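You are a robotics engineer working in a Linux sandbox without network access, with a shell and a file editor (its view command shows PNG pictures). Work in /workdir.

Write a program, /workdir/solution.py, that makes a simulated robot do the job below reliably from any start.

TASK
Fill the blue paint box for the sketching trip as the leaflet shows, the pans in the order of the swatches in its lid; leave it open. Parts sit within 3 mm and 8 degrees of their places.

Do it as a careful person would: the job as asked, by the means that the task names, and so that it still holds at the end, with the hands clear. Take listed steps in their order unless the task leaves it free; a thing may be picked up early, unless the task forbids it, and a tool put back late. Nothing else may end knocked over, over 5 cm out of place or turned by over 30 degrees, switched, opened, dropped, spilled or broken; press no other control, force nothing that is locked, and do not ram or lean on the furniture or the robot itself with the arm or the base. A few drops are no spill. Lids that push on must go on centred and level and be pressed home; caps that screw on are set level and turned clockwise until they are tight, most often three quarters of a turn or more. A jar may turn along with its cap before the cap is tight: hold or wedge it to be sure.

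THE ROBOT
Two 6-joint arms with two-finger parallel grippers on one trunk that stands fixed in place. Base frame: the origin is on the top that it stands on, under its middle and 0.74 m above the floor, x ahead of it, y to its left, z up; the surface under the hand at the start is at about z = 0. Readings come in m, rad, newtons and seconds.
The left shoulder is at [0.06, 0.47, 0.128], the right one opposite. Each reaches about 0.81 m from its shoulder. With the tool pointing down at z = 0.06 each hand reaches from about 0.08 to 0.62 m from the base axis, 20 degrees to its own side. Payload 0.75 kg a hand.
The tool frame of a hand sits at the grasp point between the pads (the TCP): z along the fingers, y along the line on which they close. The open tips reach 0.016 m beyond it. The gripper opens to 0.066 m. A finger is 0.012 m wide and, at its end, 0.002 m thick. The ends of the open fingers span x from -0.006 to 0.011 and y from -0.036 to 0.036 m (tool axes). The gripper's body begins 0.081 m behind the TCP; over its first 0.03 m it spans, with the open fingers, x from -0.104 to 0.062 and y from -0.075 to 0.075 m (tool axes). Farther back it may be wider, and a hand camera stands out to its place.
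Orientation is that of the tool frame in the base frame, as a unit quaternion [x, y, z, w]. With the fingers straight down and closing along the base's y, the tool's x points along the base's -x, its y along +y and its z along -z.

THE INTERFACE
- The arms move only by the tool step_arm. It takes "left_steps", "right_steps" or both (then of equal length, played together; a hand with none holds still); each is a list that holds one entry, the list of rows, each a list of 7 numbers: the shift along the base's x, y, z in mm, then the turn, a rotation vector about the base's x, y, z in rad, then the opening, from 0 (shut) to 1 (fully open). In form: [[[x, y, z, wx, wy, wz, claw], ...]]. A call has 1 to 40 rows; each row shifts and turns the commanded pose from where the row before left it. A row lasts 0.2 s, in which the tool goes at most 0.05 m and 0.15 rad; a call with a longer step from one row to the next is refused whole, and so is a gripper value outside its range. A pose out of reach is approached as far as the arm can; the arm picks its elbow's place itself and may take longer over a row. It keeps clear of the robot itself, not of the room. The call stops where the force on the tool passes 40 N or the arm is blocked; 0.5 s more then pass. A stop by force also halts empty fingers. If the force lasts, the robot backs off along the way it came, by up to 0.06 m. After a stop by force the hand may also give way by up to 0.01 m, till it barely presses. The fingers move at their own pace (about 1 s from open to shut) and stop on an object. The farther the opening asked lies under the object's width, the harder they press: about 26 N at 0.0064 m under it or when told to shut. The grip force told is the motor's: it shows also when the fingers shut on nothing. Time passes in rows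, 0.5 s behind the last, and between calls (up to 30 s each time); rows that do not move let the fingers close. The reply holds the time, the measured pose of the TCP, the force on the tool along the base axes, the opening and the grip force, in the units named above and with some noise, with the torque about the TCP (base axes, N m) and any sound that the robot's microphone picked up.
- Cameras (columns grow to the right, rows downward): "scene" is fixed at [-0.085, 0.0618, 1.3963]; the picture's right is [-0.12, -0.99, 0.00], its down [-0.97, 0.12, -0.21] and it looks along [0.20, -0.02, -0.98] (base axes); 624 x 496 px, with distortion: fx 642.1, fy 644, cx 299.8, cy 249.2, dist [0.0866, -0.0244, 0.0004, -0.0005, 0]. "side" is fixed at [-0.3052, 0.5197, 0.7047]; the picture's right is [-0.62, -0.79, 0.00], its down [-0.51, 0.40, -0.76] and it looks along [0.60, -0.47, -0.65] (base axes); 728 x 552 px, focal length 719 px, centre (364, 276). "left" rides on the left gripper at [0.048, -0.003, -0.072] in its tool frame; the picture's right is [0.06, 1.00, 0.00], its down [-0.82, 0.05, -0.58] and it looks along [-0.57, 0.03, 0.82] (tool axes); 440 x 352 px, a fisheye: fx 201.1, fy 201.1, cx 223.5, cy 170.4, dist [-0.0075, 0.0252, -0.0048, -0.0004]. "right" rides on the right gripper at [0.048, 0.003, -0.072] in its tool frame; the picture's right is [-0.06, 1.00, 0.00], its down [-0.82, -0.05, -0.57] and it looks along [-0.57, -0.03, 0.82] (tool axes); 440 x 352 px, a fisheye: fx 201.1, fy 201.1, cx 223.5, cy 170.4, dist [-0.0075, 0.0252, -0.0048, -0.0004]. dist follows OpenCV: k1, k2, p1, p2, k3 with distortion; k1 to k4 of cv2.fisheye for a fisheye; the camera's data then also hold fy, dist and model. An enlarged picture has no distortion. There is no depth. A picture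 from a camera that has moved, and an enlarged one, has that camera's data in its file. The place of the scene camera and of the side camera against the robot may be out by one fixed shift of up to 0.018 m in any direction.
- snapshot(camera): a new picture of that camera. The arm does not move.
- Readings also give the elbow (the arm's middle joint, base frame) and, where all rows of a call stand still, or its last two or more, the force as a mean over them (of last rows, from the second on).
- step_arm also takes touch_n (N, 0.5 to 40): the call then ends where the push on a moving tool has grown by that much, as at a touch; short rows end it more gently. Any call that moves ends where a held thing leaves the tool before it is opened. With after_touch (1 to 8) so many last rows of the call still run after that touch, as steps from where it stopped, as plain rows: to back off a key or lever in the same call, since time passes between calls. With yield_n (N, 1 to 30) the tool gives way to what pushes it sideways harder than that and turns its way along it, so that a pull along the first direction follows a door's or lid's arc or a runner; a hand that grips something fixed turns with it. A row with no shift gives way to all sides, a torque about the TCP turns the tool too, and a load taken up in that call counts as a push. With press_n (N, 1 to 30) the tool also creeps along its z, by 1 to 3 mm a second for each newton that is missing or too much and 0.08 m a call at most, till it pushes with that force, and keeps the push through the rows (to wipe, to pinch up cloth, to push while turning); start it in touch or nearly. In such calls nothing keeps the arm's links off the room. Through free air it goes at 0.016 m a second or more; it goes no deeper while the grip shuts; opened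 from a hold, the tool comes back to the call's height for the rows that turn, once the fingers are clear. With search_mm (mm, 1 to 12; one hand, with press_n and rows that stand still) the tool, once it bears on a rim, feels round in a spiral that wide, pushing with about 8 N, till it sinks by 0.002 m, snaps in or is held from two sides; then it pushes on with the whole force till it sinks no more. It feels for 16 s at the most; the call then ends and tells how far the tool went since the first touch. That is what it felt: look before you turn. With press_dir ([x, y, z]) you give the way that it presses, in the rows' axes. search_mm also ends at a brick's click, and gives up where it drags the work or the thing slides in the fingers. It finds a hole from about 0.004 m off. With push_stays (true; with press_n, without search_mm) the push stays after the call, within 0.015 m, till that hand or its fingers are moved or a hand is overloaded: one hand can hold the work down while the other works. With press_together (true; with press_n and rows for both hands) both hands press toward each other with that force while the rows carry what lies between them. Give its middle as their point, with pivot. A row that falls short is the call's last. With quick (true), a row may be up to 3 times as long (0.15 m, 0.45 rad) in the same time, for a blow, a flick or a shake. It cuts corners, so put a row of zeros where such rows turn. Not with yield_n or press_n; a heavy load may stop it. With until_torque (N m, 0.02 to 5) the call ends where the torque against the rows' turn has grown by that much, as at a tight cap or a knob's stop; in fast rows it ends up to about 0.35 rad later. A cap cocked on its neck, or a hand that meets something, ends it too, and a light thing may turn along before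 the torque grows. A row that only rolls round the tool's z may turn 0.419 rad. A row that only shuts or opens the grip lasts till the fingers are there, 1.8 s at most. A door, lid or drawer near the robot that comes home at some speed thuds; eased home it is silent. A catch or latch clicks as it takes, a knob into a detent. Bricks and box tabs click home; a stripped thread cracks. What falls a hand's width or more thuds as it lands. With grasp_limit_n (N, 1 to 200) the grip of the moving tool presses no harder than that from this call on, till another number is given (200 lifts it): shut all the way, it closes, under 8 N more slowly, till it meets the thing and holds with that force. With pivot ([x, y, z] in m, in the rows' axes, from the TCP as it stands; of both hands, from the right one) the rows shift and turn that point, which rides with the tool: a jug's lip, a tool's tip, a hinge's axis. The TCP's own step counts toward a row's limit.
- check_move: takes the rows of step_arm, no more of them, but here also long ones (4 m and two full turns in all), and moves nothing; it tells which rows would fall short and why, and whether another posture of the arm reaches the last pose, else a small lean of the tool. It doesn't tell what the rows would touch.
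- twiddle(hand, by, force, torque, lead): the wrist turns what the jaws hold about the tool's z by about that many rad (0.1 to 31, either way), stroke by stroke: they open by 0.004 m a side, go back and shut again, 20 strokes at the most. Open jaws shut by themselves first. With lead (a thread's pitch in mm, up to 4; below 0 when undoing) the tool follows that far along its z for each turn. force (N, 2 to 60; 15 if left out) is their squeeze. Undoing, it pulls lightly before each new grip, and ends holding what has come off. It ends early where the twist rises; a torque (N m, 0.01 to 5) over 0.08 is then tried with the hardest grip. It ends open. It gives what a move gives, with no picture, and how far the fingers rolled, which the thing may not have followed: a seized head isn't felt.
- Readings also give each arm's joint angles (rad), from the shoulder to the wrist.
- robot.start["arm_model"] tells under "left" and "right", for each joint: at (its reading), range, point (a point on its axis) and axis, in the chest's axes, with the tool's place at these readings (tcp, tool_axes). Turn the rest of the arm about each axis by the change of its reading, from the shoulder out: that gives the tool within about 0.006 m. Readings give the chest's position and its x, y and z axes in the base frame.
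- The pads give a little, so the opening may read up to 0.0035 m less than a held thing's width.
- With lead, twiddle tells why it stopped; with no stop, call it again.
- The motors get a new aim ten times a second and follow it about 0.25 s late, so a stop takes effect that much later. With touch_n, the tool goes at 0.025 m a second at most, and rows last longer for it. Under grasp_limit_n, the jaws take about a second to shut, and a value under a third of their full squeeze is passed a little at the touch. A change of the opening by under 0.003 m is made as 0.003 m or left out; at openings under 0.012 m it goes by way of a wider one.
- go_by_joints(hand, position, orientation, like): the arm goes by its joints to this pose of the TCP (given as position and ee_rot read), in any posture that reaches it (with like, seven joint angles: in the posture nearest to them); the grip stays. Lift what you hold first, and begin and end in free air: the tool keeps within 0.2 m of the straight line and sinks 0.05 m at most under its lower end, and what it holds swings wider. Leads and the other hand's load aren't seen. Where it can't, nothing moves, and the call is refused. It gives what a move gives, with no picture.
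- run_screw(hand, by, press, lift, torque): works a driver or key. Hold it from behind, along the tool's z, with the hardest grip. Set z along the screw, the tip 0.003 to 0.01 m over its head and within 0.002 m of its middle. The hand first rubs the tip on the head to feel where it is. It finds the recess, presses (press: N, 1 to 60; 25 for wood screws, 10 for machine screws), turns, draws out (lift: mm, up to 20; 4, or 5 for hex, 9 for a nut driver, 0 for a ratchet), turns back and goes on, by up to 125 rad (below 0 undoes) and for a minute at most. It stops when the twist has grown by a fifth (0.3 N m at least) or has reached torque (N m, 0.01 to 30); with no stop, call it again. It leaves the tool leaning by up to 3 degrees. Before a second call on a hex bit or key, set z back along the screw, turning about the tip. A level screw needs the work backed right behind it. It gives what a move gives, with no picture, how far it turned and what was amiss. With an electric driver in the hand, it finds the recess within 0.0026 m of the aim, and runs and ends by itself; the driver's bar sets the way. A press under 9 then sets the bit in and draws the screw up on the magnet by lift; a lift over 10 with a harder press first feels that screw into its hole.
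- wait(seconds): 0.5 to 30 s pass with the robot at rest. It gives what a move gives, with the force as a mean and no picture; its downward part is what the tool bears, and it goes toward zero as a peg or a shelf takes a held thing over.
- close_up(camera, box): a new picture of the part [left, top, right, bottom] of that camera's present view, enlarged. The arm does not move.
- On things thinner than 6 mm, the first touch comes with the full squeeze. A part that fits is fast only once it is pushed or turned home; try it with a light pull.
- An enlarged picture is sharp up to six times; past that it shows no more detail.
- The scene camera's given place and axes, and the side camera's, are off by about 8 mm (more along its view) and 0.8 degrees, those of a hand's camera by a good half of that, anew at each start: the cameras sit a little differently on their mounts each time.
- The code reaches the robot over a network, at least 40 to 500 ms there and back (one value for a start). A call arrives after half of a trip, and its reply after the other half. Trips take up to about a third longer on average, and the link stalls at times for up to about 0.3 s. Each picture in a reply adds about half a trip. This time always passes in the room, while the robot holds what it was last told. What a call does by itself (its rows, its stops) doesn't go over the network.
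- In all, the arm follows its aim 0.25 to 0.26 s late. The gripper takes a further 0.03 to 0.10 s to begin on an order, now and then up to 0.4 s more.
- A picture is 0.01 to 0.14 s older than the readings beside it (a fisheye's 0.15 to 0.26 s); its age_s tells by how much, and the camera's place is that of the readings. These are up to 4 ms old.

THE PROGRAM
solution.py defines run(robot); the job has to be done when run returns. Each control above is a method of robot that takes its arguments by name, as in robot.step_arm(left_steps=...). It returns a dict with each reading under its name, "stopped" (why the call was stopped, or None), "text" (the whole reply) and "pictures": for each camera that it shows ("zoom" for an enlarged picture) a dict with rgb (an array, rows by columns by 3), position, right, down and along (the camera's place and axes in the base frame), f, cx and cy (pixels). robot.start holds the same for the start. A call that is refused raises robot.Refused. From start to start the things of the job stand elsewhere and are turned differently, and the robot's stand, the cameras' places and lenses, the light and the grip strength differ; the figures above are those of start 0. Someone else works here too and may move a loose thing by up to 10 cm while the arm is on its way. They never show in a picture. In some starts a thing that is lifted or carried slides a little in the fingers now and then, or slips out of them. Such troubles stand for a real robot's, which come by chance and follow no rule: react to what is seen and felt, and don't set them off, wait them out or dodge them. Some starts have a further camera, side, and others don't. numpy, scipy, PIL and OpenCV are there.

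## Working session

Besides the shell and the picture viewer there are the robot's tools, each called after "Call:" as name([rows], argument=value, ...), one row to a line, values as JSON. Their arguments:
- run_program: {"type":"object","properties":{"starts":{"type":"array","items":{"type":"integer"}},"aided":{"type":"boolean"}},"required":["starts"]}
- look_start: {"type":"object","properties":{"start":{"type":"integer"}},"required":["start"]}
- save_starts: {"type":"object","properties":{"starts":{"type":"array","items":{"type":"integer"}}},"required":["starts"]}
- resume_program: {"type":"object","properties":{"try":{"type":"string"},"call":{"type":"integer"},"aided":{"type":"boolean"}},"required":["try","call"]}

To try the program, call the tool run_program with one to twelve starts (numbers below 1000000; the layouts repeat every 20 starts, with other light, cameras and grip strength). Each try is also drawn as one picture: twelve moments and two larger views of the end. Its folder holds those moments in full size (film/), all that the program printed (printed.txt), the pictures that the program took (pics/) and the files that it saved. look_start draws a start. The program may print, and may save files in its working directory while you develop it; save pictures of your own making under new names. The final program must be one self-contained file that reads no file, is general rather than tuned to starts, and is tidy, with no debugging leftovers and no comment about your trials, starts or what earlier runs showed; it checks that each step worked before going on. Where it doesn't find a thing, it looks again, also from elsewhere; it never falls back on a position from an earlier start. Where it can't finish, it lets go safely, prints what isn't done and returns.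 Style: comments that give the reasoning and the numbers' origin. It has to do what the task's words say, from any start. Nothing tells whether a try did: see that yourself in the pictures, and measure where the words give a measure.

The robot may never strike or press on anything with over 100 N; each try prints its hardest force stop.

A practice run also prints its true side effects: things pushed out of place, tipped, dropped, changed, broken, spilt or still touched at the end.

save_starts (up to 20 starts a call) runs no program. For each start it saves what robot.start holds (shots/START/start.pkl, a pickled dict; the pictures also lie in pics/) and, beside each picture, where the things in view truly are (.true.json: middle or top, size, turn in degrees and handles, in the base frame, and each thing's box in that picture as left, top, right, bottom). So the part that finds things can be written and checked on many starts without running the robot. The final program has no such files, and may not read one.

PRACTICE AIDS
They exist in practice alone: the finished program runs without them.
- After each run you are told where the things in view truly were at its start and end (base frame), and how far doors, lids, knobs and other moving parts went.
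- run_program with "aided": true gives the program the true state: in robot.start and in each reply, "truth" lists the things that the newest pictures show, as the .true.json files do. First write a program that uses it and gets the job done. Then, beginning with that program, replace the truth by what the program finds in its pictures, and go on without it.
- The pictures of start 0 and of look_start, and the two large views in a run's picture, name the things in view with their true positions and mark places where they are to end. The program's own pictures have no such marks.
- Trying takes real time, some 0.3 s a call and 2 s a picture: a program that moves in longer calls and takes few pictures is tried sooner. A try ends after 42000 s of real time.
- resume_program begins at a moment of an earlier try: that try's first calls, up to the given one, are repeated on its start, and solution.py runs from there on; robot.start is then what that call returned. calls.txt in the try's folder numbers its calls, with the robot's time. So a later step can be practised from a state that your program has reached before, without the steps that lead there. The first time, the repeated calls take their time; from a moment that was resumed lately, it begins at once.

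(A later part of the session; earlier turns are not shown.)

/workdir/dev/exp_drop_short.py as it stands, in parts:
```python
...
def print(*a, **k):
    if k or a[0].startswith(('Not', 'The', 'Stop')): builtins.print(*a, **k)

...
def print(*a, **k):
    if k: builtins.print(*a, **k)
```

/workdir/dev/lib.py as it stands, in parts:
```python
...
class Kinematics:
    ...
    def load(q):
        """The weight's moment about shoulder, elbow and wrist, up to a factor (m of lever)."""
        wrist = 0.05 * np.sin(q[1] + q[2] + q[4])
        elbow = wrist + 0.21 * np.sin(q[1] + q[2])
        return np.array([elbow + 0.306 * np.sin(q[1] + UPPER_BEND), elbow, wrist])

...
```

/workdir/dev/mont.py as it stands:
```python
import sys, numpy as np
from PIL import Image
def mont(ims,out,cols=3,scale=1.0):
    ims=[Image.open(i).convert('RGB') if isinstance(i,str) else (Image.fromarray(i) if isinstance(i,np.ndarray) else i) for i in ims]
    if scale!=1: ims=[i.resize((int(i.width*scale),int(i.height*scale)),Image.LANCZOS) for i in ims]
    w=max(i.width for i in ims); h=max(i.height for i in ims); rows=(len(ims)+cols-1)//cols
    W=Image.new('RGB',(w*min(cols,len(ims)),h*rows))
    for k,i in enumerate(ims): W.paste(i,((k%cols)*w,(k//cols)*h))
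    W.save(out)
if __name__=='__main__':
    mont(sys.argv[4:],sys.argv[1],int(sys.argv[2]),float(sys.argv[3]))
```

Call:
run_program(starts=[56,57,59,60,61,62,63,64,65,66,67,68])

```text
start 56: the program ran to its end; ended at 943 s after 615 calls; force stops 0; side effects: none; picture: runs/035_start56/film.png
truly, at the start (base frame, m): blue paint box middle [0.288, -0.041, 0.008], turned -95.0 degrees; large yellow paint pan middle [0.356, 0.25, 0.006], turned -8.0 degrees; large orange paint pan middle [0.283, 0.367, 0.006], turned -177.0 degrees; large red paint pan middle [0.404, 0.385, 0.006], turned 12.0 degrees; large pink paint pan middle [0.38, 0.123, 0.006], turned -15.0 degrees; large purple paint pan middle [0.252, 0.219, 0.006], turned 112.0 degrees; large blue paint pan middle [0.212, 0.38, 0.006], turned 115.0 degrees; large teal paint pan middle [0.335, 0.158, 0.006], turned 91.0 degrees; large green paint pan middle [0.231, 0.128, 0.006], turned -42.0 degrees; large beige paint pan middle [0.451, 0.248, 0.006], turned 138.0 degrees; large brown paint pan middle [0.12, 0.317, 0.006], turned -95.0 degrees; large grey paint pan middle [0.281, 0.271, 0.006], turned 30.0 degrees; large black paint pan middle [0.431, 0.187, 0.006], turned 124.0 degrees; little water cup middle [0.479, -0.366, 0.011], turned 162.0 degrees; little water cup middle [0.224, -0.392, 0.011], turned 60.0 degrees; blotting block middle [0.403, -0.214, 0.01], turned 68.0 degrees
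truly, at the end (base frame, m): blue paint box middle [0.287, -0.04, 0.008], turned -94.0 degrees; large yellow paint pan middle [0.344, 0.046, 0.018], turned 85.0 degrees; large orange paint pan middle [0.342, 0.022, 0.018], turned 85.0 degrees; large red paint pan middle [0.34, -0.002, 0.018], turned -95.0 degrees; large pink paint pan middle [0.338, -0.026, 0.018], turned -95.0 degrees; large purple paint pan middle [0.337, -0.05, 0.018], turned -95.0 degrees; large blue paint pan middle [0.335, -0.074, 0.018], turned -94.0 degrees; large teal paint pan middle [0.296, 0.05, 0.018], turned -94.0 degrees; large green paint pan middle [0.294, 0.026, 0.018], turned 86.0 degrees; large beige paint pan middle [0.292, 0.002, 0.018], turned -95.0 degrees; large brown paint pan middle [0.29, -0.022, 0.018], turned 85.0 degrees; large grey paint pan middle [0.289, -0.046, 0.018], turned 85.0 degrees; large black paint pan middle [0.287, -0.07, 0.018], turned -95.0 degrees; little water cup middle [0.285, -0.12, 0.017], turned 130.0 degrees; little water cup middle [0.329, -0.124, 0.017], turned -33.0 degrees; blotting block middle [0.235, -0.09, 0.018], turned 86.0 degrees
paint pan 8: it isn't where it was seen
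The paint box is filled.

start 57: the program ran to its end; ended at 955 s after 618 calls; force stops 0; side effects: none; picture: runs/035_start57/film.png
truly, at the start (base frame, m): blue paint box middle [0.231, -0.045, 0.008], turned -91.0 degrees; large yellow paint pan middle [0.389, 0.198, 0.006], turned -17.0 degrees; large orange paint pan middle [0.435, 0.337, 0.006], turned 132.0 degrees; large red paint pan middle [0.136, 0.202, 0.006], turned 149.0 degrees; large pink paint pan middle [0.255, 0.23, 0.006], turned -116.0 degrees; large purple paint pan middle [0.289, 0.375, 0.006], turned 92.0 degrees; large blue paint pan middle [0.336, 0.253, 0.006], turned 130.0 degrees; large teal paint pan middle [0.485, 0.293, 0.006], turned 14.0 degrees; large green paint pan middle [0.271, 0.307, 0.006], turned 143.0 degrees; large beige paint pan middle [0.191, 0.106, 0.006], turned 85.0 degrees; large brown paint pan middle [0.444, 0.145, 0.006], turned 2.0 degrees; large grey paint pan middle [0.347, 0.143, 0.006], turned -48.0 degrees; large black paint pan middle [0.338, 0.319, 0.006], turned -52.0 degrees; little water cup middle [0.256, -0.399, 0.011], turned -106.0 degrees; little water cup middle [0.409, -0.395, 0.011], turned 171.0 degrees; blotting block middle [0.454, -0.308, 0.01], turned 149.0 degrees
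truly, at the end (base frame, m): blue paint box middle [0.231, -0.041, 0.008], turned -91.0 degrees; large yellow paint pan middle [0.282, 0.049, 0.018], turned 89.0 degrees; large orange paint pan middle [0.281, 0.024, 0.018], turned -91.0 degrees; large red paint pan middle [0.282, 0.001, 0.018], turned -91.0 degrees; large pink paint pan middle [0.282, -0.023, 0.018], turned 89.0 degrees; large purple paint pan middle [0.281, -0.047, 0.018], turned 89.0 degrees; large blue paint pan middle [0.281, -0.071, 0.018], turned -91.0 degrees; large teal paint pan middle [0.234, 0.049, 0.018], turned -90.0 degrees; large green paint pan middle [0.234, 0.025, 0.018], turned 89.0 degrees; large beige paint pan middle [0.234, 0.001, 0.018], turned -91.0 degrees; large brown paint pan middle [0.234, -0.022, 0.018], turned -91.0 degrees; large grey paint pan middle [0.233, -0.046, 0.018], turned -91.0 degrees; large black paint pan middle [0.233, -0.07, 0.018], turned -90.0 degrees; little water cup middle [0.235, -0.121, 0.017], turned -136.0 degrees; little water cup middle [0.279, -0.12, 0.017], turned 76.0 degrees; blotting block middle [0.182, -0.094, 0.018], turned 89.0 degrees
The paint box is filled.

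start 59: the program ran to its end; ended at 959 s after 608 calls; force stops 0; side effects: none; picture: runs/035_start59/film.png
truly, at the start (base frame, m): blue paint box middle [0.26, 0.01, 0.008], turned -90.0 degrees; large yellow paint pan middle [0.141, 0.273, 0.006], turned 79.0 degrees; large orange paint pan middle [0.368, 0.197, 0.006], turned -79.0 degrees; large red paint pan middle [0.068, 0.234, 0.006], turned -165.0 degrees; large pink paint pan middle [0.231, 0.239, 0.006], turned 117.0 degrees; large purple paint pan middle [0.243, 0.305, 0.006], turned -157.0 degrees; large blue paint pan middle [0.426, 0.234, 0.006], turned 73.0 degrees; large teal paint pan middle [0.17, 0.178, 0.006], turned 116.0 degrees; large green paint pan middle [0.135, 0.026, 0.006], turned -24.0 degrees; large beige paint pan middle [0.17, 0.321, 0.006], turned 140.0 degrees; large brown paint pan middle [0.32, 0.197, 0.006], turned -4.0 degrees; large grey paint pan middle [0.376, 0.303, 0.006], turned -161.0 degrees; large black paint pan middle [0.125, 0.134, 0.006], turned 89.0 degrees; little water cup middle [0.389, -0.149, 0.011], turned -176.0 degrees; little water cup middle [0.405, -0.23, 0.011], turned 54.0 degrees; blotting block middle [0.125, -0.114, 0.01], turned -171.0 degrees
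truly, at the end (base frame, m): blue paint box middle [0.259, 0.009, 0.008], turned -89.0 degrees; large yellow paint pan middle [0.308, 0.1, 0.018], turned -90.0 degrees; large orange paint pan middle [0.309, 0.076, 0.018], turned 90.0 degrees; large red paint pan middle [0.309, 0.052, 0.018], turned 91.0 degrees; large pink paint pan middle [0.309, 0.028, 0.018], turned -90.0 degrees; large purple paint pan middle [0.31, 0.004, 0.018], turned 90.0 degrees; large blue paint pan middle [0.31, -0.02, 0.018], turned 90.0 degrees; large teal paint pan middle [0.261, 0.099, 0.018], turned -89.0 degrees; large green paint pan middle [0.261, 0.076, 0.018], turned 91.0 degrees; large beige paint pan middle [0.261, 0.052, 0.018], turned 90.0 degrees; large brown paint pan middle [0.261, 0.028, 0.018], turned -89.0 degrees; large grey paint pan middle [0.262, 0.004, 0.018], turned 90.0 degrees; large black paint pan middle [0.262, -0.02, 0.018], turned 90.0 degrees; little water cup middle [0.265, -0.071, 0.017], turned 154.0 degrees; little water cup middle [0.308, -0.071, 0.017], turned -40.0 degrees; blotting block middle [0.212, -0.045, 0.018], turned -89.0 degrees
paint pan 2: it isn't where it was seen
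The paint box is filled.

start 60: the program ran to its end; ended at 913 s after 591 calls; force stops 0; side effects: none; picture: runs/035_start60/film.png
truly, at the start (base frame, m): blue paint box middle [0.314, -0.035, 0.008], turned -89.0 degrees; large yellow paint pan middle [0.189, 0.063, 0.006], turned 73.0 degrees; large orange paint pan middle [0.147, 0.331, 0.006], turned 47.0 degrees; large red paint pan middle [0.251, 0.278, 0.006], turned 68.0 degrees; large pink paint pan middle [0.085, 0.253, 0.006], turned -174.0 degrees; large purple paint pan middle [0.363, 0.329, 0.006], turned 67.0 degrees; large blue paint pan middle [0.368, 0.249, 0.006], turned -129.0 degrees; large teal paint pan middle [0.278, 0.156, 0.006], turned 118.0 degrees; large green paint pan middle [0.279, 0.221, 0.006], turned 80.0 degrees; large beige paint pan middle [0.058, 0.138, 0.006], turned 64.0 degrees; large brown paint pan middle [0.464, 0.144, 0.006], turned -142.0 degrees; large grey paint pan middle [0.413, 0.291, 0.006], turned -94.0 degrees; large black paint pan middle [0.392, 0.146, 0.006], turned 129.0 degrees; little water cup middle [0.146, -0.07, 0.011], turned 39.0 degrees; little water cup middle [0.43, -0.362, 0.011], turned 175.0 degrees; blotting block middle [0.216, -0.277, 0.01], turned -99.0 degrees
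truly, at the end (base frame, m): blue paint box middle [0.315, -0.037, 0.008], turned -89.0 degrees; large yellow paint pan middle [0.364, 0.054, 0.018], turned -89.0 degrees; large orange paint pan middle [0.364, 0.03, 0.018], turned -89.0 degrees; large red paint pan middle [0.365, 0.006, 0.018], turned -89.0 degrees; large pink paint pan middle [0.365, -0.017, 0.018], turned -89.0 degrees; large purple paint pan middle [0.365, -0.041, 0.018], turned 91.0 degrees; large blue paint pan middle [0.366, -0.066, 0.018], turned -89.0 degrees; large teal paint pan middle [0.316, 0.054, 0.018], turned -89.0 degrees; large green paint pan middle [0.316, 0.029, 0.018], turned -89.0 degrees; large beige paint pan middle [0.317, 0.006, 0.018], turned -89.0 degrees; large brown paint pan middle [0.317, -0.018, 0.018], turned 91.0 degrees; large grey paint pan middle [0.318, -0.043, 0.018], turned -89.0 degrees; large black paint pan middle [0.318, -0.067, 0.018], turned -89.0 degrees; little water cup middle [0.321, -0.117, 0.017], turned 10.0 degrees; little water cup middle [0.365, -0.116, 0.017], turned 85.0 degrees; blotting block middle [0.269, -0.091, 0.018], turned 91.0 degrees
The paint box is filled.

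start 61: the program ran to its end; ended at 993 s after 656 calls; force stops 0; side effects: none; picture: runs/035_start61/film.png
truly, at the start (base frame, m): blue paint box middle [0.26, 0.01, 0.008], turned -90.0 degrees; large yellow paint pan middle [0.327, 0.333, 0.006], turned -136.0 degrees; large orange paint pan middle [0.25, 0.341, 0.006], turned 18.0 degrees; large red paint pan middle [0.23, 0.405, 0.006], turned 113.0 degrees; large pink paint pan middle [0.318, 0.193, 0.006], turned -74.0 degrees; large purple paint pan middle [0.107, 0.153, 0.006], turned 1.0 degrees; large blue paint pan middle [0.176, 0.376, 0.006], turned -157.0 degrees; large teal paint pan middle [0.273, 0.259, 0.006], turned 37.0 degrees; large green paint pan middle [0.125, 0.054, 0.006], turned 149.0 degrees; large beige paint pan middle [0.409, 0.16, 0.006], turned -16.0 degrees; large brown paint pan middle [0.434, 0.223, 0.006], turned -83.0 degrees; large grey paint pan middle [0.451, 0.302, 0.006], turned -38.0 degrees; large black paint pan middle [0.171, 0.17, 0.006], turned 59.0 degrees; little water cup middle [0.254, -0.298, 0.011], turned 44.0 degrees; little water cup middle [0.339, -0.258, 0.011], turned -120.0 degrees; blotting block middle [0.043, -0.227, 0.01], turned -108.0 degrees
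truly, at the end (base frame, m): blue paint box middle [0.261, 0.01, 0.008], turned -90.0 degrees; large yellow paint pan middle [0.31, 0.1, 0.018], turned 90.0 degrees; large orange paint pan middle [0.311, 0.076, 0.018], turned -90.0 degrees; large red paint pan middle [0.311, 0.052, 0.018], turned -90.0 degrees; large pink paint pan middle [0.311, 0.028, 0.018], turned 90.0 degrees; large purple paint pan middle [0.311, 0.004, 0.018], turned -90.0 degrees; large blue paint pan middle [0.311, -0.02, 0.018], turned -90.0 degrees; large teal paint pan middle [0.263, 0.1, 0.018], turned -90.0 degrees; large green paint pan middle [0.263, 0.076, 0.018], turned -90.0 degrees; large beige paint pan middle [0.263, 0.052, 0.018], turned 90.0 degrees; large brown paint pan middle [0.263, 0.028, 0.018], turned 90.0 degrees; large grey paint pan middle [0.263, 0.004, 0.018], turned -90.0 degrees; large black paint pan middle [0.263, -0.02, 0.018], turned -90.0 degrees; little water cup middle [0.31, -0.07, 0.017], turned -46.0 degrees; little water cup middle [0.266, -0.07, 0.017], turned -151.0 degrees; blotting block middle [0.214, -0.044, 0.018], turned 90.0 degrees
paint pan 8: it isn't where it was seen
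The paint box is filled.

start 62: the program ran to its end; ended at 911 s after 623 calls; force stops 0; side effects: none; picture: runs/035_start62/film.png
truly, at the start (base frame, m): blue paint box middle [0.319, -0.024, 0.008], turned -90.0 degrees; large yellow paint pan middle [0.274, 0.19, 0.006], turned 109.0 degrees; large orange paint pan middle [0.183, 0.025, 0.006], turned 116.0 degrees; large red paint pan middle [0.206, 0.106, 0.006], turned 75.0 degrees; large pink paint pan middle [0.354, 0.26, 0.006], turned 119.0 degrees; large purple paint pan middle [0.469, 0.181, 0.006], turned -90.0 degrees; large blue paint pan middle [0.509, 0.292, 0.006], turned 70.0 degrees; large teal paint pan middle [0.422, 0.127, 0.006], turned -6.0 degrees; large green paint pan middle [0.061, 0.227, 0.006], turned 82.0 degrees; large beige paint pan middle [0.346, 0.169, 0.006], turned -173.0 degrees; large brown paint pan middle [0.147, 0.208, 0.006], turned 180.0 degrees; large grey paint pan middle [0.394, 0.327, 0.006], turned 100.0 degrees; large black paint pan middle [0.268, 0.129, 0.006], turned 167.0 degrees; little water cup middle [0.412, -0.415, 0.011], turned -87.0 degrees; little water cup middle [0.414, -0.183, 0.011], turned -97.0 degrees; blotting block middle [0.111, -0.056, 0.01], turned -169.0 degrees
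truly, at the end (base frame, m): blue paint box middle [0.317, -0.024, 0.008], turned -89.0 degrees; large yellow paint pan middle [0.366, 0.066, 0.018], turned -89.0 degrees; large orange paint pan middle [0.366, 0.043, 0.018], turned -89.0 degrees; large red paint pan middle [0.367, 0.018, 0.018], turned -89.0 degrees; large pink paint pan middle [0.366, -0.005, 0.018], turned 91.0 degrees; large purple paint pan middle [0.367, -0.03, 0.018], turned -89.0 degrees; large blue paint pan middle [0.367, -0.053, 0.018], turned 91.0 degrees; large teal paint pan middle [0.318, 0.066, 0.018], turned 91.0 degrees; large green paint pan middle [0.318, 0.042, 0.018], turned -89.0 degrees; large beige paint pan middle [0.319, 0.017, 0.018], turned 91.0 degrees; large brown paint pan middle [0.319, -0.006, 0.018], turned 91.0 degrees; large grey paint pan middle [0.319, -0.031, 0.018], turned 91.0 degrees; large black paint pan middle [0.32, -0.055, 0.018], turned 91.0 degrees; little water cup middle [0.367, -0.104, 0.017], turned -176.0 degrees; little water cup middle [0.323, -0.104, 0.017], turned -126.0 degrees; blotting block middle [0.271, -0.08, 0.018], turned -89.0 degrees
paint pan 1: it isn't where it was seen
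The paint box is filled.

start 63: the program ran to its end; ended at 992 s after 607 calls; force stops 0; side effects: none; picture: runs/035_start63/film.png
truly, at the start (base frame, m): blue paint box middle [0.31, 0.042, 0.008], turned -89.0 degrees; large yellow paint pan middle [0.248, -0.123, 0.006], turned 30.0 degrees; large orange paint pan middle [0.307, 0.362, 0.006], turned 64.0 degrees; large red paint pan middle [0.235, 0.225, 0.006], turned -135.0 degrees; large pink paint pan middle [0.292, 0.434, 0.006], turned -178.0 degrees; large purple paint pan middle [0.389, 0.214, 0.006], turned -55.0 degrees; large blue paint pan middle [0.456, 0.207, 0.006], turned -22.0 degrees; large teal paint pan middle [0.422, 0.295, 0.006], turned 85.0 degrees; large green paint pan middle [0.491, 0.366, 0.006], turned 63.0 degrees; large beige paint pan middle [0.362, 0.505, 0.006], turned 48.0 degrees; large brown paint pan middle [0.399, 0.454, 0.006], turned -141.0 degrees; large grey paint pan middle [0.303, 0.308, 0.006], turned -28.0 degrees; large black paint pan middle [0.192, 0.075, 0.006], turned -155.0 degrees; little water cup middle [0.087, -0.122, 0.011], turned -71.0 degrees; little water cup middle [0.11, -0.001, 0.011], turned 38.0 degrees; blotting block middle [0.411, -0.115, 0.01], turned -69.0 degrees
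truly, at the end (base frame, m): blue paint box middle [0.311, 0.044, 0.008], turned -89.0 degrees; large yellow paint pan middle [0.359, 0.134, 0.018], turned -89.0 degrees; large orange paint pan middle [0.36, 0.11, 0.018], turned -89.0 degrees; large red paint pan middle [0.361, 0.087, 0.018], turned 91.0 degrees; large pink paint pan middle [0.361, 0.063, 0.018], turned 91.0 degrees; large purple paint pan middle [0.362, 0.039, 0.018], turned 91.0 degrees; large blue paint pan middle [0.362, 0.014, 0.018], turned 91.0 degrees; large teal paint pan middle [0.312, 0.134, 0.018], turned -89.0 degrees; large green paint pan middle [0.312, 0.109, 0.018], turned -89.0 degrees; large beige paint pan middle [0.313, 0.086, 0.018], turned -89.0 degrees; large brown paint pan middle [0.313, 0.062, 0.018], turned 91.0 degrees; large grey paint pan middle [0.314, 0.037, 0.018], turned 91.0 degrees; large black paint pan middle [0.314, 0.014, 0.018], turned 91.0 degrees; little water cup middle [0.36, -0.036, 0.017], turned -159.0 degrees; little water cup middle [0.318, -0.037, 0.017], turned -169.0 degrees; blotting block middle [0.265, -0.012, 0.018], turned 91.0 degrees
paint pan 5: it isn't where it was seen
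The paint box is filled.

start 64: the program ran to its end; ended at 1048 s after 599 calls; force stops 0; side effects: none; picture: runs/035_start64/film.png
truly, at the start (base frame, m): blue paint box middle [0.31, -0.04, 0.008], turned -90.0 degrees; large yellow paint pan middle [0.391, 0.127, 0.006], turned 63.0 degrees; large orange paint pan middle [0.494, 0.149, 0.006], turned -106.0 degrees; large red paint pan middle [0.083, 0.111, 0.006], turned 67.0 degrees; large pink paint pan middle [0.551, 0.215, 0.006], turned 155.0 degrees; large purple paint pan middle [0.375, 0.412, 0.006], turned -124.0 degrees; large blue paint pan middle [0.426, 0.235, 0.006], turned 114.0 degrees; large teal paint pan middle [0.126, 0.329, 0.006], turned -126.0 degrees; large green paint pan middle [0.366, 0.216, 0.006], turned -144.0 degrees; large beige paint pan middle [0.302, 0.22, 0.006], turned -140.0 degrees; large brown paint pan middle [0.272, 0.318, 0.006], turned 54.0 degrees; large grey paint pan middle [0.173, 0.042, 0.006], turned 170.0 degrees; large black paint pan middle [0.323, 0.31, 0.006], turned -159.0 degrees; little water cup middle [0.461, -0.209, 0.011], turned -51.0 degrees; little water cup middle [0.09, -0.074, 0.011], turned -86.0 degrees; blotting block middle [0.359, -0.38, 0.01], turned -40.0 degrees
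truly, at the end (base frame, m): blue paint box middle [0.308, -0.038, 0.008], turned -90.0 degrees; large yellow paint pan middle [0.359, 0.051, 0.018], turned -91.0 degrees; large orange paint pan middle [0.359, 0.027, 0.018], turned 89.0 degrees; large red paint pan middle [0.359, 0.003, 0.018], turned 89.0 degrees; large pink paint pan middle [0.358, -0.021, 0.018], turned 89.0 degrees; large purple paint pan middle [0.358, -0.045, 0.018], turned -90.0 degrees; large blue paint pan middle [0.358, -0.069, 0.018], turned 89.0 degrees; large teal paint pan middle [0.311, 0.051, 0.018], turned 90.0 degrees; large green paint pan middle [0.311, 0.027, 0.018], turned 89.0 degrees; large beige paint pan middle [0.31, 0.004, 0.018], turned 90.0 degrees; large brown paint pan middle [0.311, -0.02, 0.018], turned 89.0 degrees; large grey paint pan middle [0.311, -0.044, 0.018], turned -90.0 degrees; large black paint pan middle [0.31, -0.068, 0.018], turned -90.0 degrees; little water cup middle [0.355, -0.119, 0.017], turned -140.0 degrees; little water cup middle [0.311, -0.119, 0.017], turned -78.0 degrees; blotting block middle [0.26, -0.093, 0.018], turned 90.0 degrees
The paint box is filled.

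start 65: the program ran to its end; ended at 2631 s after 1105 calls; force stops 0; side effects: none; picture: runs/035_start65/film.png
truly, at the start (base frame, m): blue paint box middle [0.26, 0.01, 0.008], turned -90.0 degrees; large yellow paint pan middle [0.102, 0.286, 0.006], turned 145.0 degrees; large orange paint pan middle [0.245, 0.227, 0.006], turned -74.0 degrees; large red paint pan middle [0.299, 0.389, 0.006], turned 37.0 degrees; large pink paint pan middle [0.359, 0.205, 0.006], turned 141.0 degrees; large purple paint pan middle [0.143, -0.025, 0.006], turned -12.0 degrees; large blue paint pan middle [0.06, 0.067, 0.006], turned 6.0 degrees; large teal paint pan middle [0.223, 0.36, 0.006], turned 5.0 degrees; large green paint pan middle [0.297, 0.26, 0.006], turned 167.0 degrees; large beige paint pan middle [0.456, 0.167, 0.006], turned -21.0 degrees; large brown paint pan middle [0.214, 0.311, 0.006], turned -159.0 degrees; large grey paint pan middle [0.268, 0.174, 0.006], turned 158.0 degrees; large black paint pan middle [0.108, 0.083, 0.006], turned 140.0 degrees; little water cup middle [0.289, -0.345, 0.011], turned 0.0 degrees; little water cup middle [0.108, -0.102, 0.011], turned 95.0 degrees; blotting block middle [0.341, -0.147, 0.01], turned -102.0 degrees
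truly, at the end (base frame, m): blue paint box middle [0.26, 0.011, 0.008], turned -90.0 degrees; large yellow paint pan middle [0.31, 0.101, 0.018], turned -90.0 degrees; large orange paint pan middle [0.311, 0.077, 0.018], turned 90.0 degrees; large red paint pan middle [0.311, 0.053, 0.018], turned -90.0 degrees; large pink paint pan middle [0.311, 0.029, 0.018], turned -90.0 degrees; large purple paint pan middle [0.311, 0.005, 0.018], turned 90.0 degrees; large blue paint pan middle [0.311, -0.019, 0.018], turned 90.0 degrees; large teal paint pan middle [0.262, 0.101, 0.018], turned -90.0 degrees; large green paint pan middle [0.263, 0.077, 0.018], turned -90.0 degrees; large beige paint pan middle [0.262, 0.053, 0.018], turned 90.0 degrees; large brown paint pan middle [0.263, 0.029, 0.018], turned 90.0 degrees; large grey paint pan middle [0.263, 0.005, 0.018], turned -90.0 degrees; large black paint pan middle [0.262, -0.019, 0.018], turned -90.0 degrees; little water cup middle [0.308, -0.069, 0.017], turned -90.0 degrees; little water cup middle [0.108, -0.102, 0.011], turned 95.0 degrees; blotting block middle [0.213, -0.043, 0.018], turned -90.0 degrees
water cup 2: it can't be found
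water cup 2: it can't be found
water cup 2: it can't be found
water cup 2: it can't be found
water cup 2: it can't be found
water cup 2: it can't be found
water cup 2: it can't be found
water cup 2: it can't be found
water cup 2: it can't be found
water cup 2: it can't be found
water cup 2: it can't be found
water cup 2: it can't be found
Not in place: water cup 2

start 66: the program ran to its end; ended at 962 s after 620 calls; force stops 0; side effects: none; picture: runs/035_start66/film.png
truly, at the start (base frame, m): blue paint box middle [0.279, -0.047, 0.008], turned -88.0 degrees; large yellow paint pan middle [0.382, 0.244, 0.006], turned 118.0 degrees; large orange paint pan middle [0.148, 0.174, 0.006], turned -10.0 degrees; large red paint pan middle [0.435, 0.14, 0.006], turned -77.0 degrees; large pink paint pan middle [0.366, 0.131, 0.006], turned 46.0 degrees; large purple paint pan middle [0.137, 0.241, 0.006], turned -149.0 degrees; large blue paint pan middle [0.197, 0.105, 0.006], turned -27.0 degrees; large teal paint pan middle [0.144, 0.296, 0.006], turned -35.0 degrees; large green paint pan middle [0.258, 0.364, 0.006], turned -51.0 degrees; large beige paint pan middle [0.485, 0.176, 0.006], turned 66.0 degrees; large brown paint pan middle [0.315, 0.207, 0.006], turned 52.0 degrees; large grey paint pan middle [0.252, 0.163, 0.006], turned -33.0 degrees; large black paint pan middle [0.313, 0.291, 0.006], turned 90.0 degrees; little water cup middle [0.21, -0.329, 0.011], turned 94.0 degrees; little water cup middle [0.128, -0.34, 0.011], turned 81.0 degrees; blotting block middle [0.102, -0.173, 0.01], turned -3.0 degrees
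truly, at the end (base frame, m): blue paint box middle [0.276, -0.047, 0.008], turned -87.0 degrees; large yellow paint pan middle [0.322, 0.045, 0.018], turned -87.0 degrees; large orange paint pan middle [0.323, 0.021, 0.018], turned 92.0 degrees; large red paint pan middle [0.325, -0.002, 0.018], turned 93.0 degrees; large pink paint pan middle [0.326, -0.026, 0.018], turned 93.0 degrees; large purple paint pan middle [0.327, -0.051, 0.018], turned -87.0 degrees; large blue paint pan middle [0.327, -0.074, 0.018], turned 93.0 degrees; large teal paint pan middle [0.274, 0.043, 0.018], turned -87.0 degrees; large green paint pan middle [0.276, 0.019, 0.018], turned -87.0 degrees; large beige paint pan middle [0.277, -0.005, 0.018], turned 93.0 degrees; large brown paint pan middle [0.278, -0.028, 0.018], turned -87.0 degrees; large grey paint pan middle [0.279, -0.053, 0.018], turned -87.0 degrees; large black paint pan middle [0.279, -0.076, 0.018], turned -87.0 degrees; little water cup middle [0.328, -0.124, 0.017], turned 7.0 degrees; little water cup middle [0.283, -0.126, 0.017], turned 20.0 degrees; blotting block middle [0.231, -0.103, 0.018], turned 93.0 degrees
blotting block: it isn't where it was seen
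The paint box is filled.

start 67: the program ran to its end; ended at 1071 s after 602 calls; force stops 0; side effects: none; picture: runs/035_start67/film.png
truly, at the start (base frame, m): blue paint box middle [0.31, -0.04, 0.008], turned -90.0 degrees; large yellow paint pan middle [0.339, 0.208, 0.006], turned -136.0 degrees; large orange paint pan middle [0.486, 0.237, 0.006], turned 42.0 degrees; large red paint pan middle [0.564, 0.262, 0.006], turned 14.0 degrees; large pink paint pan middle [0.335, 0.131, 0.006], turned -154.0 degrees; large purple paint pan middle [0.439, 0.113, 0.006], turned -43.0 degrees; large blue paint pan middle [0.445, 0.172, 0.006], turned -23.0 degrees; large teal paint pan middle [0.458, 0.302, 0.006], turned -101.0 degrees; large green paint pan middle [0.29, 0.26, 0.006], turned -132.0 degrees; large beige paint pan middle [0.136, 0.032, 0.006], turned 3.0 degrees; large brown paint pan middle [0.172, -0.038, 0.006], turned -108.0 degrees; large grey paint pan middle [0.226, 0.257, 0.006], turned -153.0 degrees; large black paint pan middle [0.398, 0.366, 0.006], turned 101.0 degrees; little water cup middle [0.247, -0.281, 0.011], turned 17.0 degrees; little water cup middle [0.48, -0.227, 0.011], turned 113.0 degrees; blotting block middle [0.516, -0.349, 0.01], turned -48.0 degrees
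truly, at the end (base frame, m): blue paint box middle [0.309, -0.039, 0.008], turned -90.0 degrees; large yellow paint pan middle [0.359, 0.051, 0.018], turned 89.0 degrees; large orange paint pan middle [0.359, 0.027, 0.018], turned -90.0 degrees; large red paint pan middle [0.359, 0.003, 0.018], turned -90.0 degrees; large pink paint pan middle [0.359, -0.021, 0.018], turned -90.0 degrees; large purple paint pan middle [0.359, -0.045, 0.018], turned -90.0 degrees; large blue paint pan middle [0.359, -0.069, 0.018], turned -90.0 degrees; large teal paint pan middle [0.311, 0.051, 0.018], turned 90.0 degrees; large green paint pan middle [0.311, 0.027, 0.018], turned 90.0 degrees; large beige paint pan middle [0.311, 0.003, 0.018], turned 90.0 degrees; large brown paint pan middle [0.311, -0.02, 0.018], turned -90.0 degrees; large grey paint pan middle [0.311, -0.045, 0.018], turned -91.0 degrees; large black paint pan middle [0.311, -0.068, 0.018], turned 90.0 degrees; little water cup middle [0.313, -0.118, 0.017], turned -13.0 degrees; little water cup middle [0.357, -0.119, 0.017], turned 24.0 degrees; blotting block middle [0.261, -0.092, 0.018], turned 90.0 degrees
The paint box is filled.

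start 68: the program ran to its end; ended at 1164 s after 648 calls; force stops 0; side effects: none; picture: runs/035_start68/film.png
truly, at the start (base frame, m): blue paint box middle [0.26, -0.04, 0.008], turned -90.0 degrees; large yellow paint pan middle [0.141, 0.069, 0.006], turned -178.0 degrees; large orange paint pan middle [0.098, 0.283, 0.006], turned -74.0 degrees; large red paint pan middle [0.149, 0.271, 0.006], turned -105.0 degrees; large pink paint pan middle [0.279, 0.22, 0.006], turned -3.0 degrees; large purple paint pan middle [0.244, 0.281, 0.006], turned -84.0 degrees; large blue paint pan middle [0.45, 0.224, 0.006], turned 161.0 degrees; large teal paint pan middle [0.289, 0.142, 0.006], turned 95.0 degrees; large green paint pan middle [0.219, 0.224, 0.006], turned 150.0 degrees; large beige paint pan middle [0.092, 0.002, 0.006], turned -55.0 degrees; large brown paint pan middle [0.426, 0.109, 0.006], turned -57.0 degrees; large grey paint pan middle [0.372, 0.113, 0.006], turned 147.0 degrees; large black paint pan middle [0.397, 0.272, 0.006], turned 134.0 degrees; little water cup middle [0.057, -0.31, 0.011], turned 173.0 degrees; little water cup middle [0.405, -0.358, 0.011], turned 118.0 degrees; blotting block middle [0.448, -0.455, 0.01], turned -171.0 degrees
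truly, at the end (base frame, m): blue paint box middle [0.263, -0.041, 0.008], turned -90.0 degrees; large yellow paint pan middle [0.313, 0.049, 0.018], turned 90.0 degrees; large orange paint pan middle [0.313, 0.024, 0.018], turned 90.0 degrees; large red paint pan middle [0.313, 0.001, 0.018], turned 90.0 degrees; large pink paint pan middle [0.314, -0.024, 0.018], turned -90.0 degrees; large purple paint pan middle [0.313, -0.048, 0.018], turned -90.0 degrees; large blue paint pan middle [0.313, -0.071, 0.018], turned 90.0 degrees; large teal paint pan middle [0.266, 0.048, 0.018], turned -90.0 degrees; large green paint pan middle [0.265, 0.024, 0.018], turned -90.0 degrees; large beige paint pan middle [0.266, 0.0, 0.018], turned 90.0 degrees; large brown paint pan middle [0.266, -0.024, 0.018], turned -90.0 degrees; large grey paint pan middle [0.266, -0.047, 0.018], turned -90.0 degrees; large black paint pan middle [0.266, -0.071, 0.018], turned -90.0 degrees; little water cup middle [0.267, -0.122, 0.017], turned 82.0 degrees; little water cup middle [0.312, -0.122, 0.017], turned 27.0 degrees; blotting block middle [0.216, -0.095, 0.018], turned -90.0 degrees
paint pan 3: it isn't where it was seen
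The paint box is filled.
```

```bash
cd /workdir && md5sum solution.py; ls runs/035_start65 runs/035_start65/film; ls runs/035_start65/pics | wc -l; ls runs/035_start65/pics | head -8; ls runs/035_start65/pics | tail -8; cat dev/viz.py | head -50
```

```text
9566b42eb64c7aa8afdbaa0edcf7a443  solution.py
runs/035_start65:
calls.txt
film
film.png
pics
printed.txt
solution.py

runs/035_start65/film:
00_0s.png
01_86s.png
02_226s.png
03_598s.png
04_926s.png
05_1266s.png
06_1728s.png
07_1924s.png
08_2094s.png
09_2304s.png
10_2548s.png
11_2631s.png
1084
000_left.json
000_left.png
000_right.json
000_right.png
000_scene.json
000_scene.png
000_side.json
000_side.png
996_zoom.json
996_zoom.png
997_zoom.json
997_zoom.png
998_zoom.json
998_zoom.png
999_zoom.json
999_zoom.png
from lib import *
from mont import mont
def show_fit(v,T,E,image=None,reach=1.5,scale=2,gain=8,base=None):
    image=paleness(v) if image is None else image
    if callable(E): E=E(apply(inv(T),v.camera[:3,3]))
    im=cv2.resize(np.clip(v.rgb,0,255).astype(np.uint8),None,fx=scale,fy=scale,interpolation=cv2.INTER_CUBIC) if base is None else base
    if base is None:
        hm=cv2.resize(v.hidden,None,fx=scale,fy=scale,interpolation=cv2.INTER_NEAREST); c,_=cv2.findContours(hm,cv2.RETR_LIST,cv2.CHAIN_APPROX_SIMPLE); cv2.drawContours(im,c,-1,(255,0,255),1)
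    P,F,A,W,n=find_edges(v,image,T,E,reach); px=v.project(apply(T,P)); m=((F-px)*A).sum(1)
    sc=lambda p:tuple(np.rint((p+.5)*scale-.5).astype(int).tolist())
    for p in v.project(apply(T,E[:,0])):
        if abs(p).max()<2000: cv2.circle(im,sc(p),0,(255,0,0),-1)
    for p,a,r in zip(px,A,m): cv2.line(im,sc(p),sc(p+a*r*gain),(0,160,0) if r>0 else (0,0,255),1)
    return im
import pickle
def kept(run):
    import glob
    out=[]
    for name in sorted(glob.glob(f'/workdir/runs/{run}/kept*.pkl')):
      with open(name,'rb') as f:
        while True:
            try: tag,k=pickle.load(f)
            except EOFError: break
            for n,v in k.items():
                if isinstance(v,tuple) and len(v)==2 and isinstance(v[0],str) and v[0]=='view':
                    o=View.__new__(View); o.__dict__.update(v[1]); o.rgb=o.rgb.astype(np.float32); k[n]=o
            k['tag']=tag; out.append(k)
    return out
```

View /workdir/runs/035_start65/film.png

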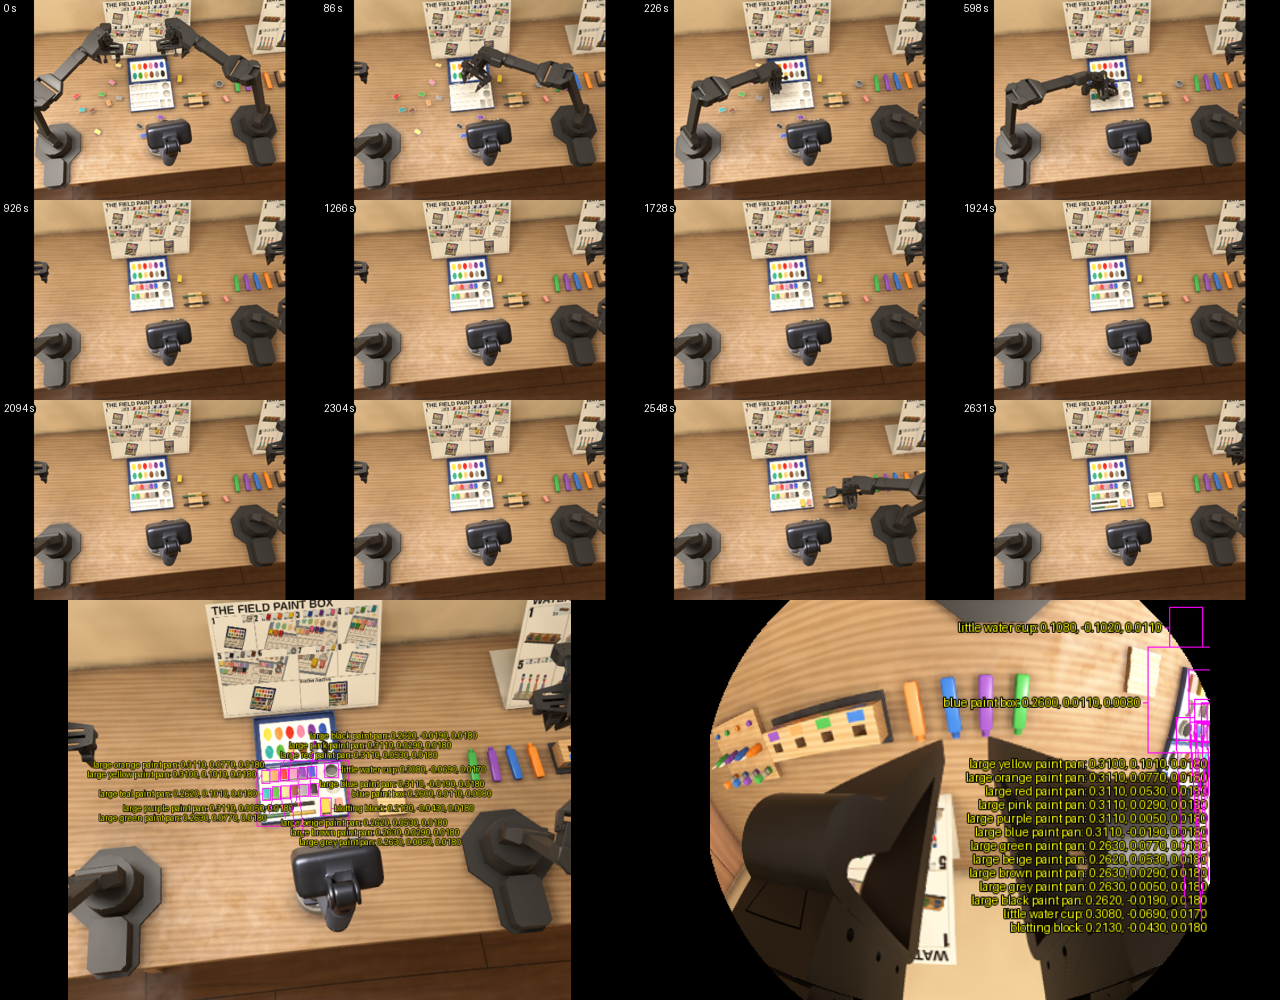

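```bash
cd /workdir; python3 - <<'EOF'
import json,glob,re,itertools
fs=sorted(glob.glob('runs/035_start65/pics/*.json'),key=lambda f:int(f.split('/')[-1].split('_')[0]))
print(json.load(open(fs[10])))
out=[]
for f in fs:
    j=json.load(open(f)); p=j['position']
    k='S' if p[2]>1 else ('H' if p[2]>0.17 else 'h')
    out.append((k,f.split('/')[-1][:-5],[round(1000*x) for x in p]))
for k,g in itertools.groupby(out,key=lambda o:o[0]):
    g=list(g); print(k,len(g),g[0][1], g[0][2] if k=='H' else '',end=' | ')
EOF
```

```text
{'position': [0.1126, 0.1736, 0.2254], 'right': [0.6721, 0.7394, -0.0388], 'down': [0.4552, -0.3714, 0.8092], 'along': [0.5839, -0.5615, -0.5863], 'f': 418.3, 'cx': 208.9, 'cy': 346.1, 'age_s': 0.253}
H 1 000_left [323, 190, 283] | S 1 000_scene  | H 2 000_side [-193, -418, 832] | S 2 004_scene  | H 7 009_zoom [170, 24, 271] | h 2 024_left  | H 2 029_left [252, 77, 236] | h 2 034_left  | H 6 038_left [265, -1, 214] | S 2 052_scene  | H 7 057_zoom [170, 11, 270] | h 2 072_right  | H 2 076_right [242, -42, 229] | h 2 081_right  | H 6 086_right [251, 32, 209] | S 16 099_scene  | h 81 124_zoom  | S 14 501_scene  | H 12 518_zoom [214, -10, 224] | S 28 572_scene  | H 12 602_zoom [214, -10, 222] | S 28 656_scene  | H 12 686_zoom [213, -10, 221] | S 28 739_scene  | H 12 769_zoom [213, -11, 220] | S 224 821_scene  | h 17 1048_zoom  | S 3 1135_scene  | h 3 1140_zoom  | S 6 1163_scene  | 
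```

```bash
cd /workdir/dev && cat mont.py; cat > t74.py <<'EOF'
from viz import *
import json,glob,sys
fs=sorted(glob.glob('/workdir/runs/035_start65/pics/*.json'),key=lambda f:int(f.split('/')[-1].split('_')[0]))
fs=[f for f in fs if 518<=int(f.split('/')[-1].split('_')[0])<572]
ims=[]
for f in fs:
    j=json.load(open(f)); im=cv2.imread(f[:-4]+'png')[...,::-1].copy(); print(f[-13:],np.round(j['position'],3),np.round(j['along'],2),im.shape,j['f'])
    ims.append(im)
mont(ims[:6],'m.png',3,1.0)
EOF
python3 t74.py
```

```text
import sys, numpy as np
from PIL import Image
def mont(ims,out,cols=3,scale=1.0):
    ims=[Image.open(i).convert('RGB') if isinstance(i,str) else (Image.fromarray(i) if isinstance(i,np.ndarray) else i) for i in ims]
    if scale!=1: ims=[i.resize((int(i.width*scale),int(i.height*scale)),Image.LANCZOS) for i in ims]
    w=max(i.width for i in ims); h=max(i.height for i in ims); rows=(len(ims)+cols-1)//cols
    W=Image.new('RGB',(w*min(cols,len(ims)),h*rows))
    for k,i in enumerate(ims): W.paste(i,((k%cols)*w,(k//cols)*h))
    W.save(out)
if __name__=='__main__':
    mont(sys.argv[4:],sys.argv[1],int(sys.argv[2]),float(sys.argv[3]))
518_zoom.json [ 0.214 -0.01   0.224] [-0.35 -0.06 -0.93] (440, 440, 3) 344.2
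523_zoom.json [ 0.2   -0.194  0.227] [-0.32  0.09 -0.94] (440, 440, 3) 333.2
529_zoom.json [0.215 0.17  0.225] [-0.35 -0.07 -0.93] (440, 440, 3) 345.2
533_zoom.json [ 0.37  -0.017  0.222] [-0.3   0.08 -0.95] (440, 440, 3) 322.0
536_zoom.json [ 0.37  -0.196  0.233] [-0.29  0.08 -0.95] (440, 440, 3) 339.8
541_zoom.json [0.385 0.167 0.224] [-0.36 -0.07 -0.93] (440, 440, 3) 344.3
545_zoom.json [ 0.37  -0.383  0.229] [-0.3   0.04 -0.95] (440, 440, 3) 330.0
550_zoom.json [0.388 0.345 0.223] [-0.38 -0.08 -0.92] (440, 440, 3) 340.1
556_zoom.json [ 0.54  -0.2    0.223] [-0.3   0.06 -0.95] (440, 440, 3) 319.3
560_zoom.json [0.523 0.227 0.222] [-0.21 -0.3  -0.93] (440, 440, 3) 237.5
564_zoom.json [ 0.517 -0.321  0.221] [-0.24 -0.23 -0.94] (440, 440, 3) 219.1
569_zoom.json [0.526 0.406 0.222] [-0.21 -0.3  -0.93] (440, 440, 3) 236.8
```

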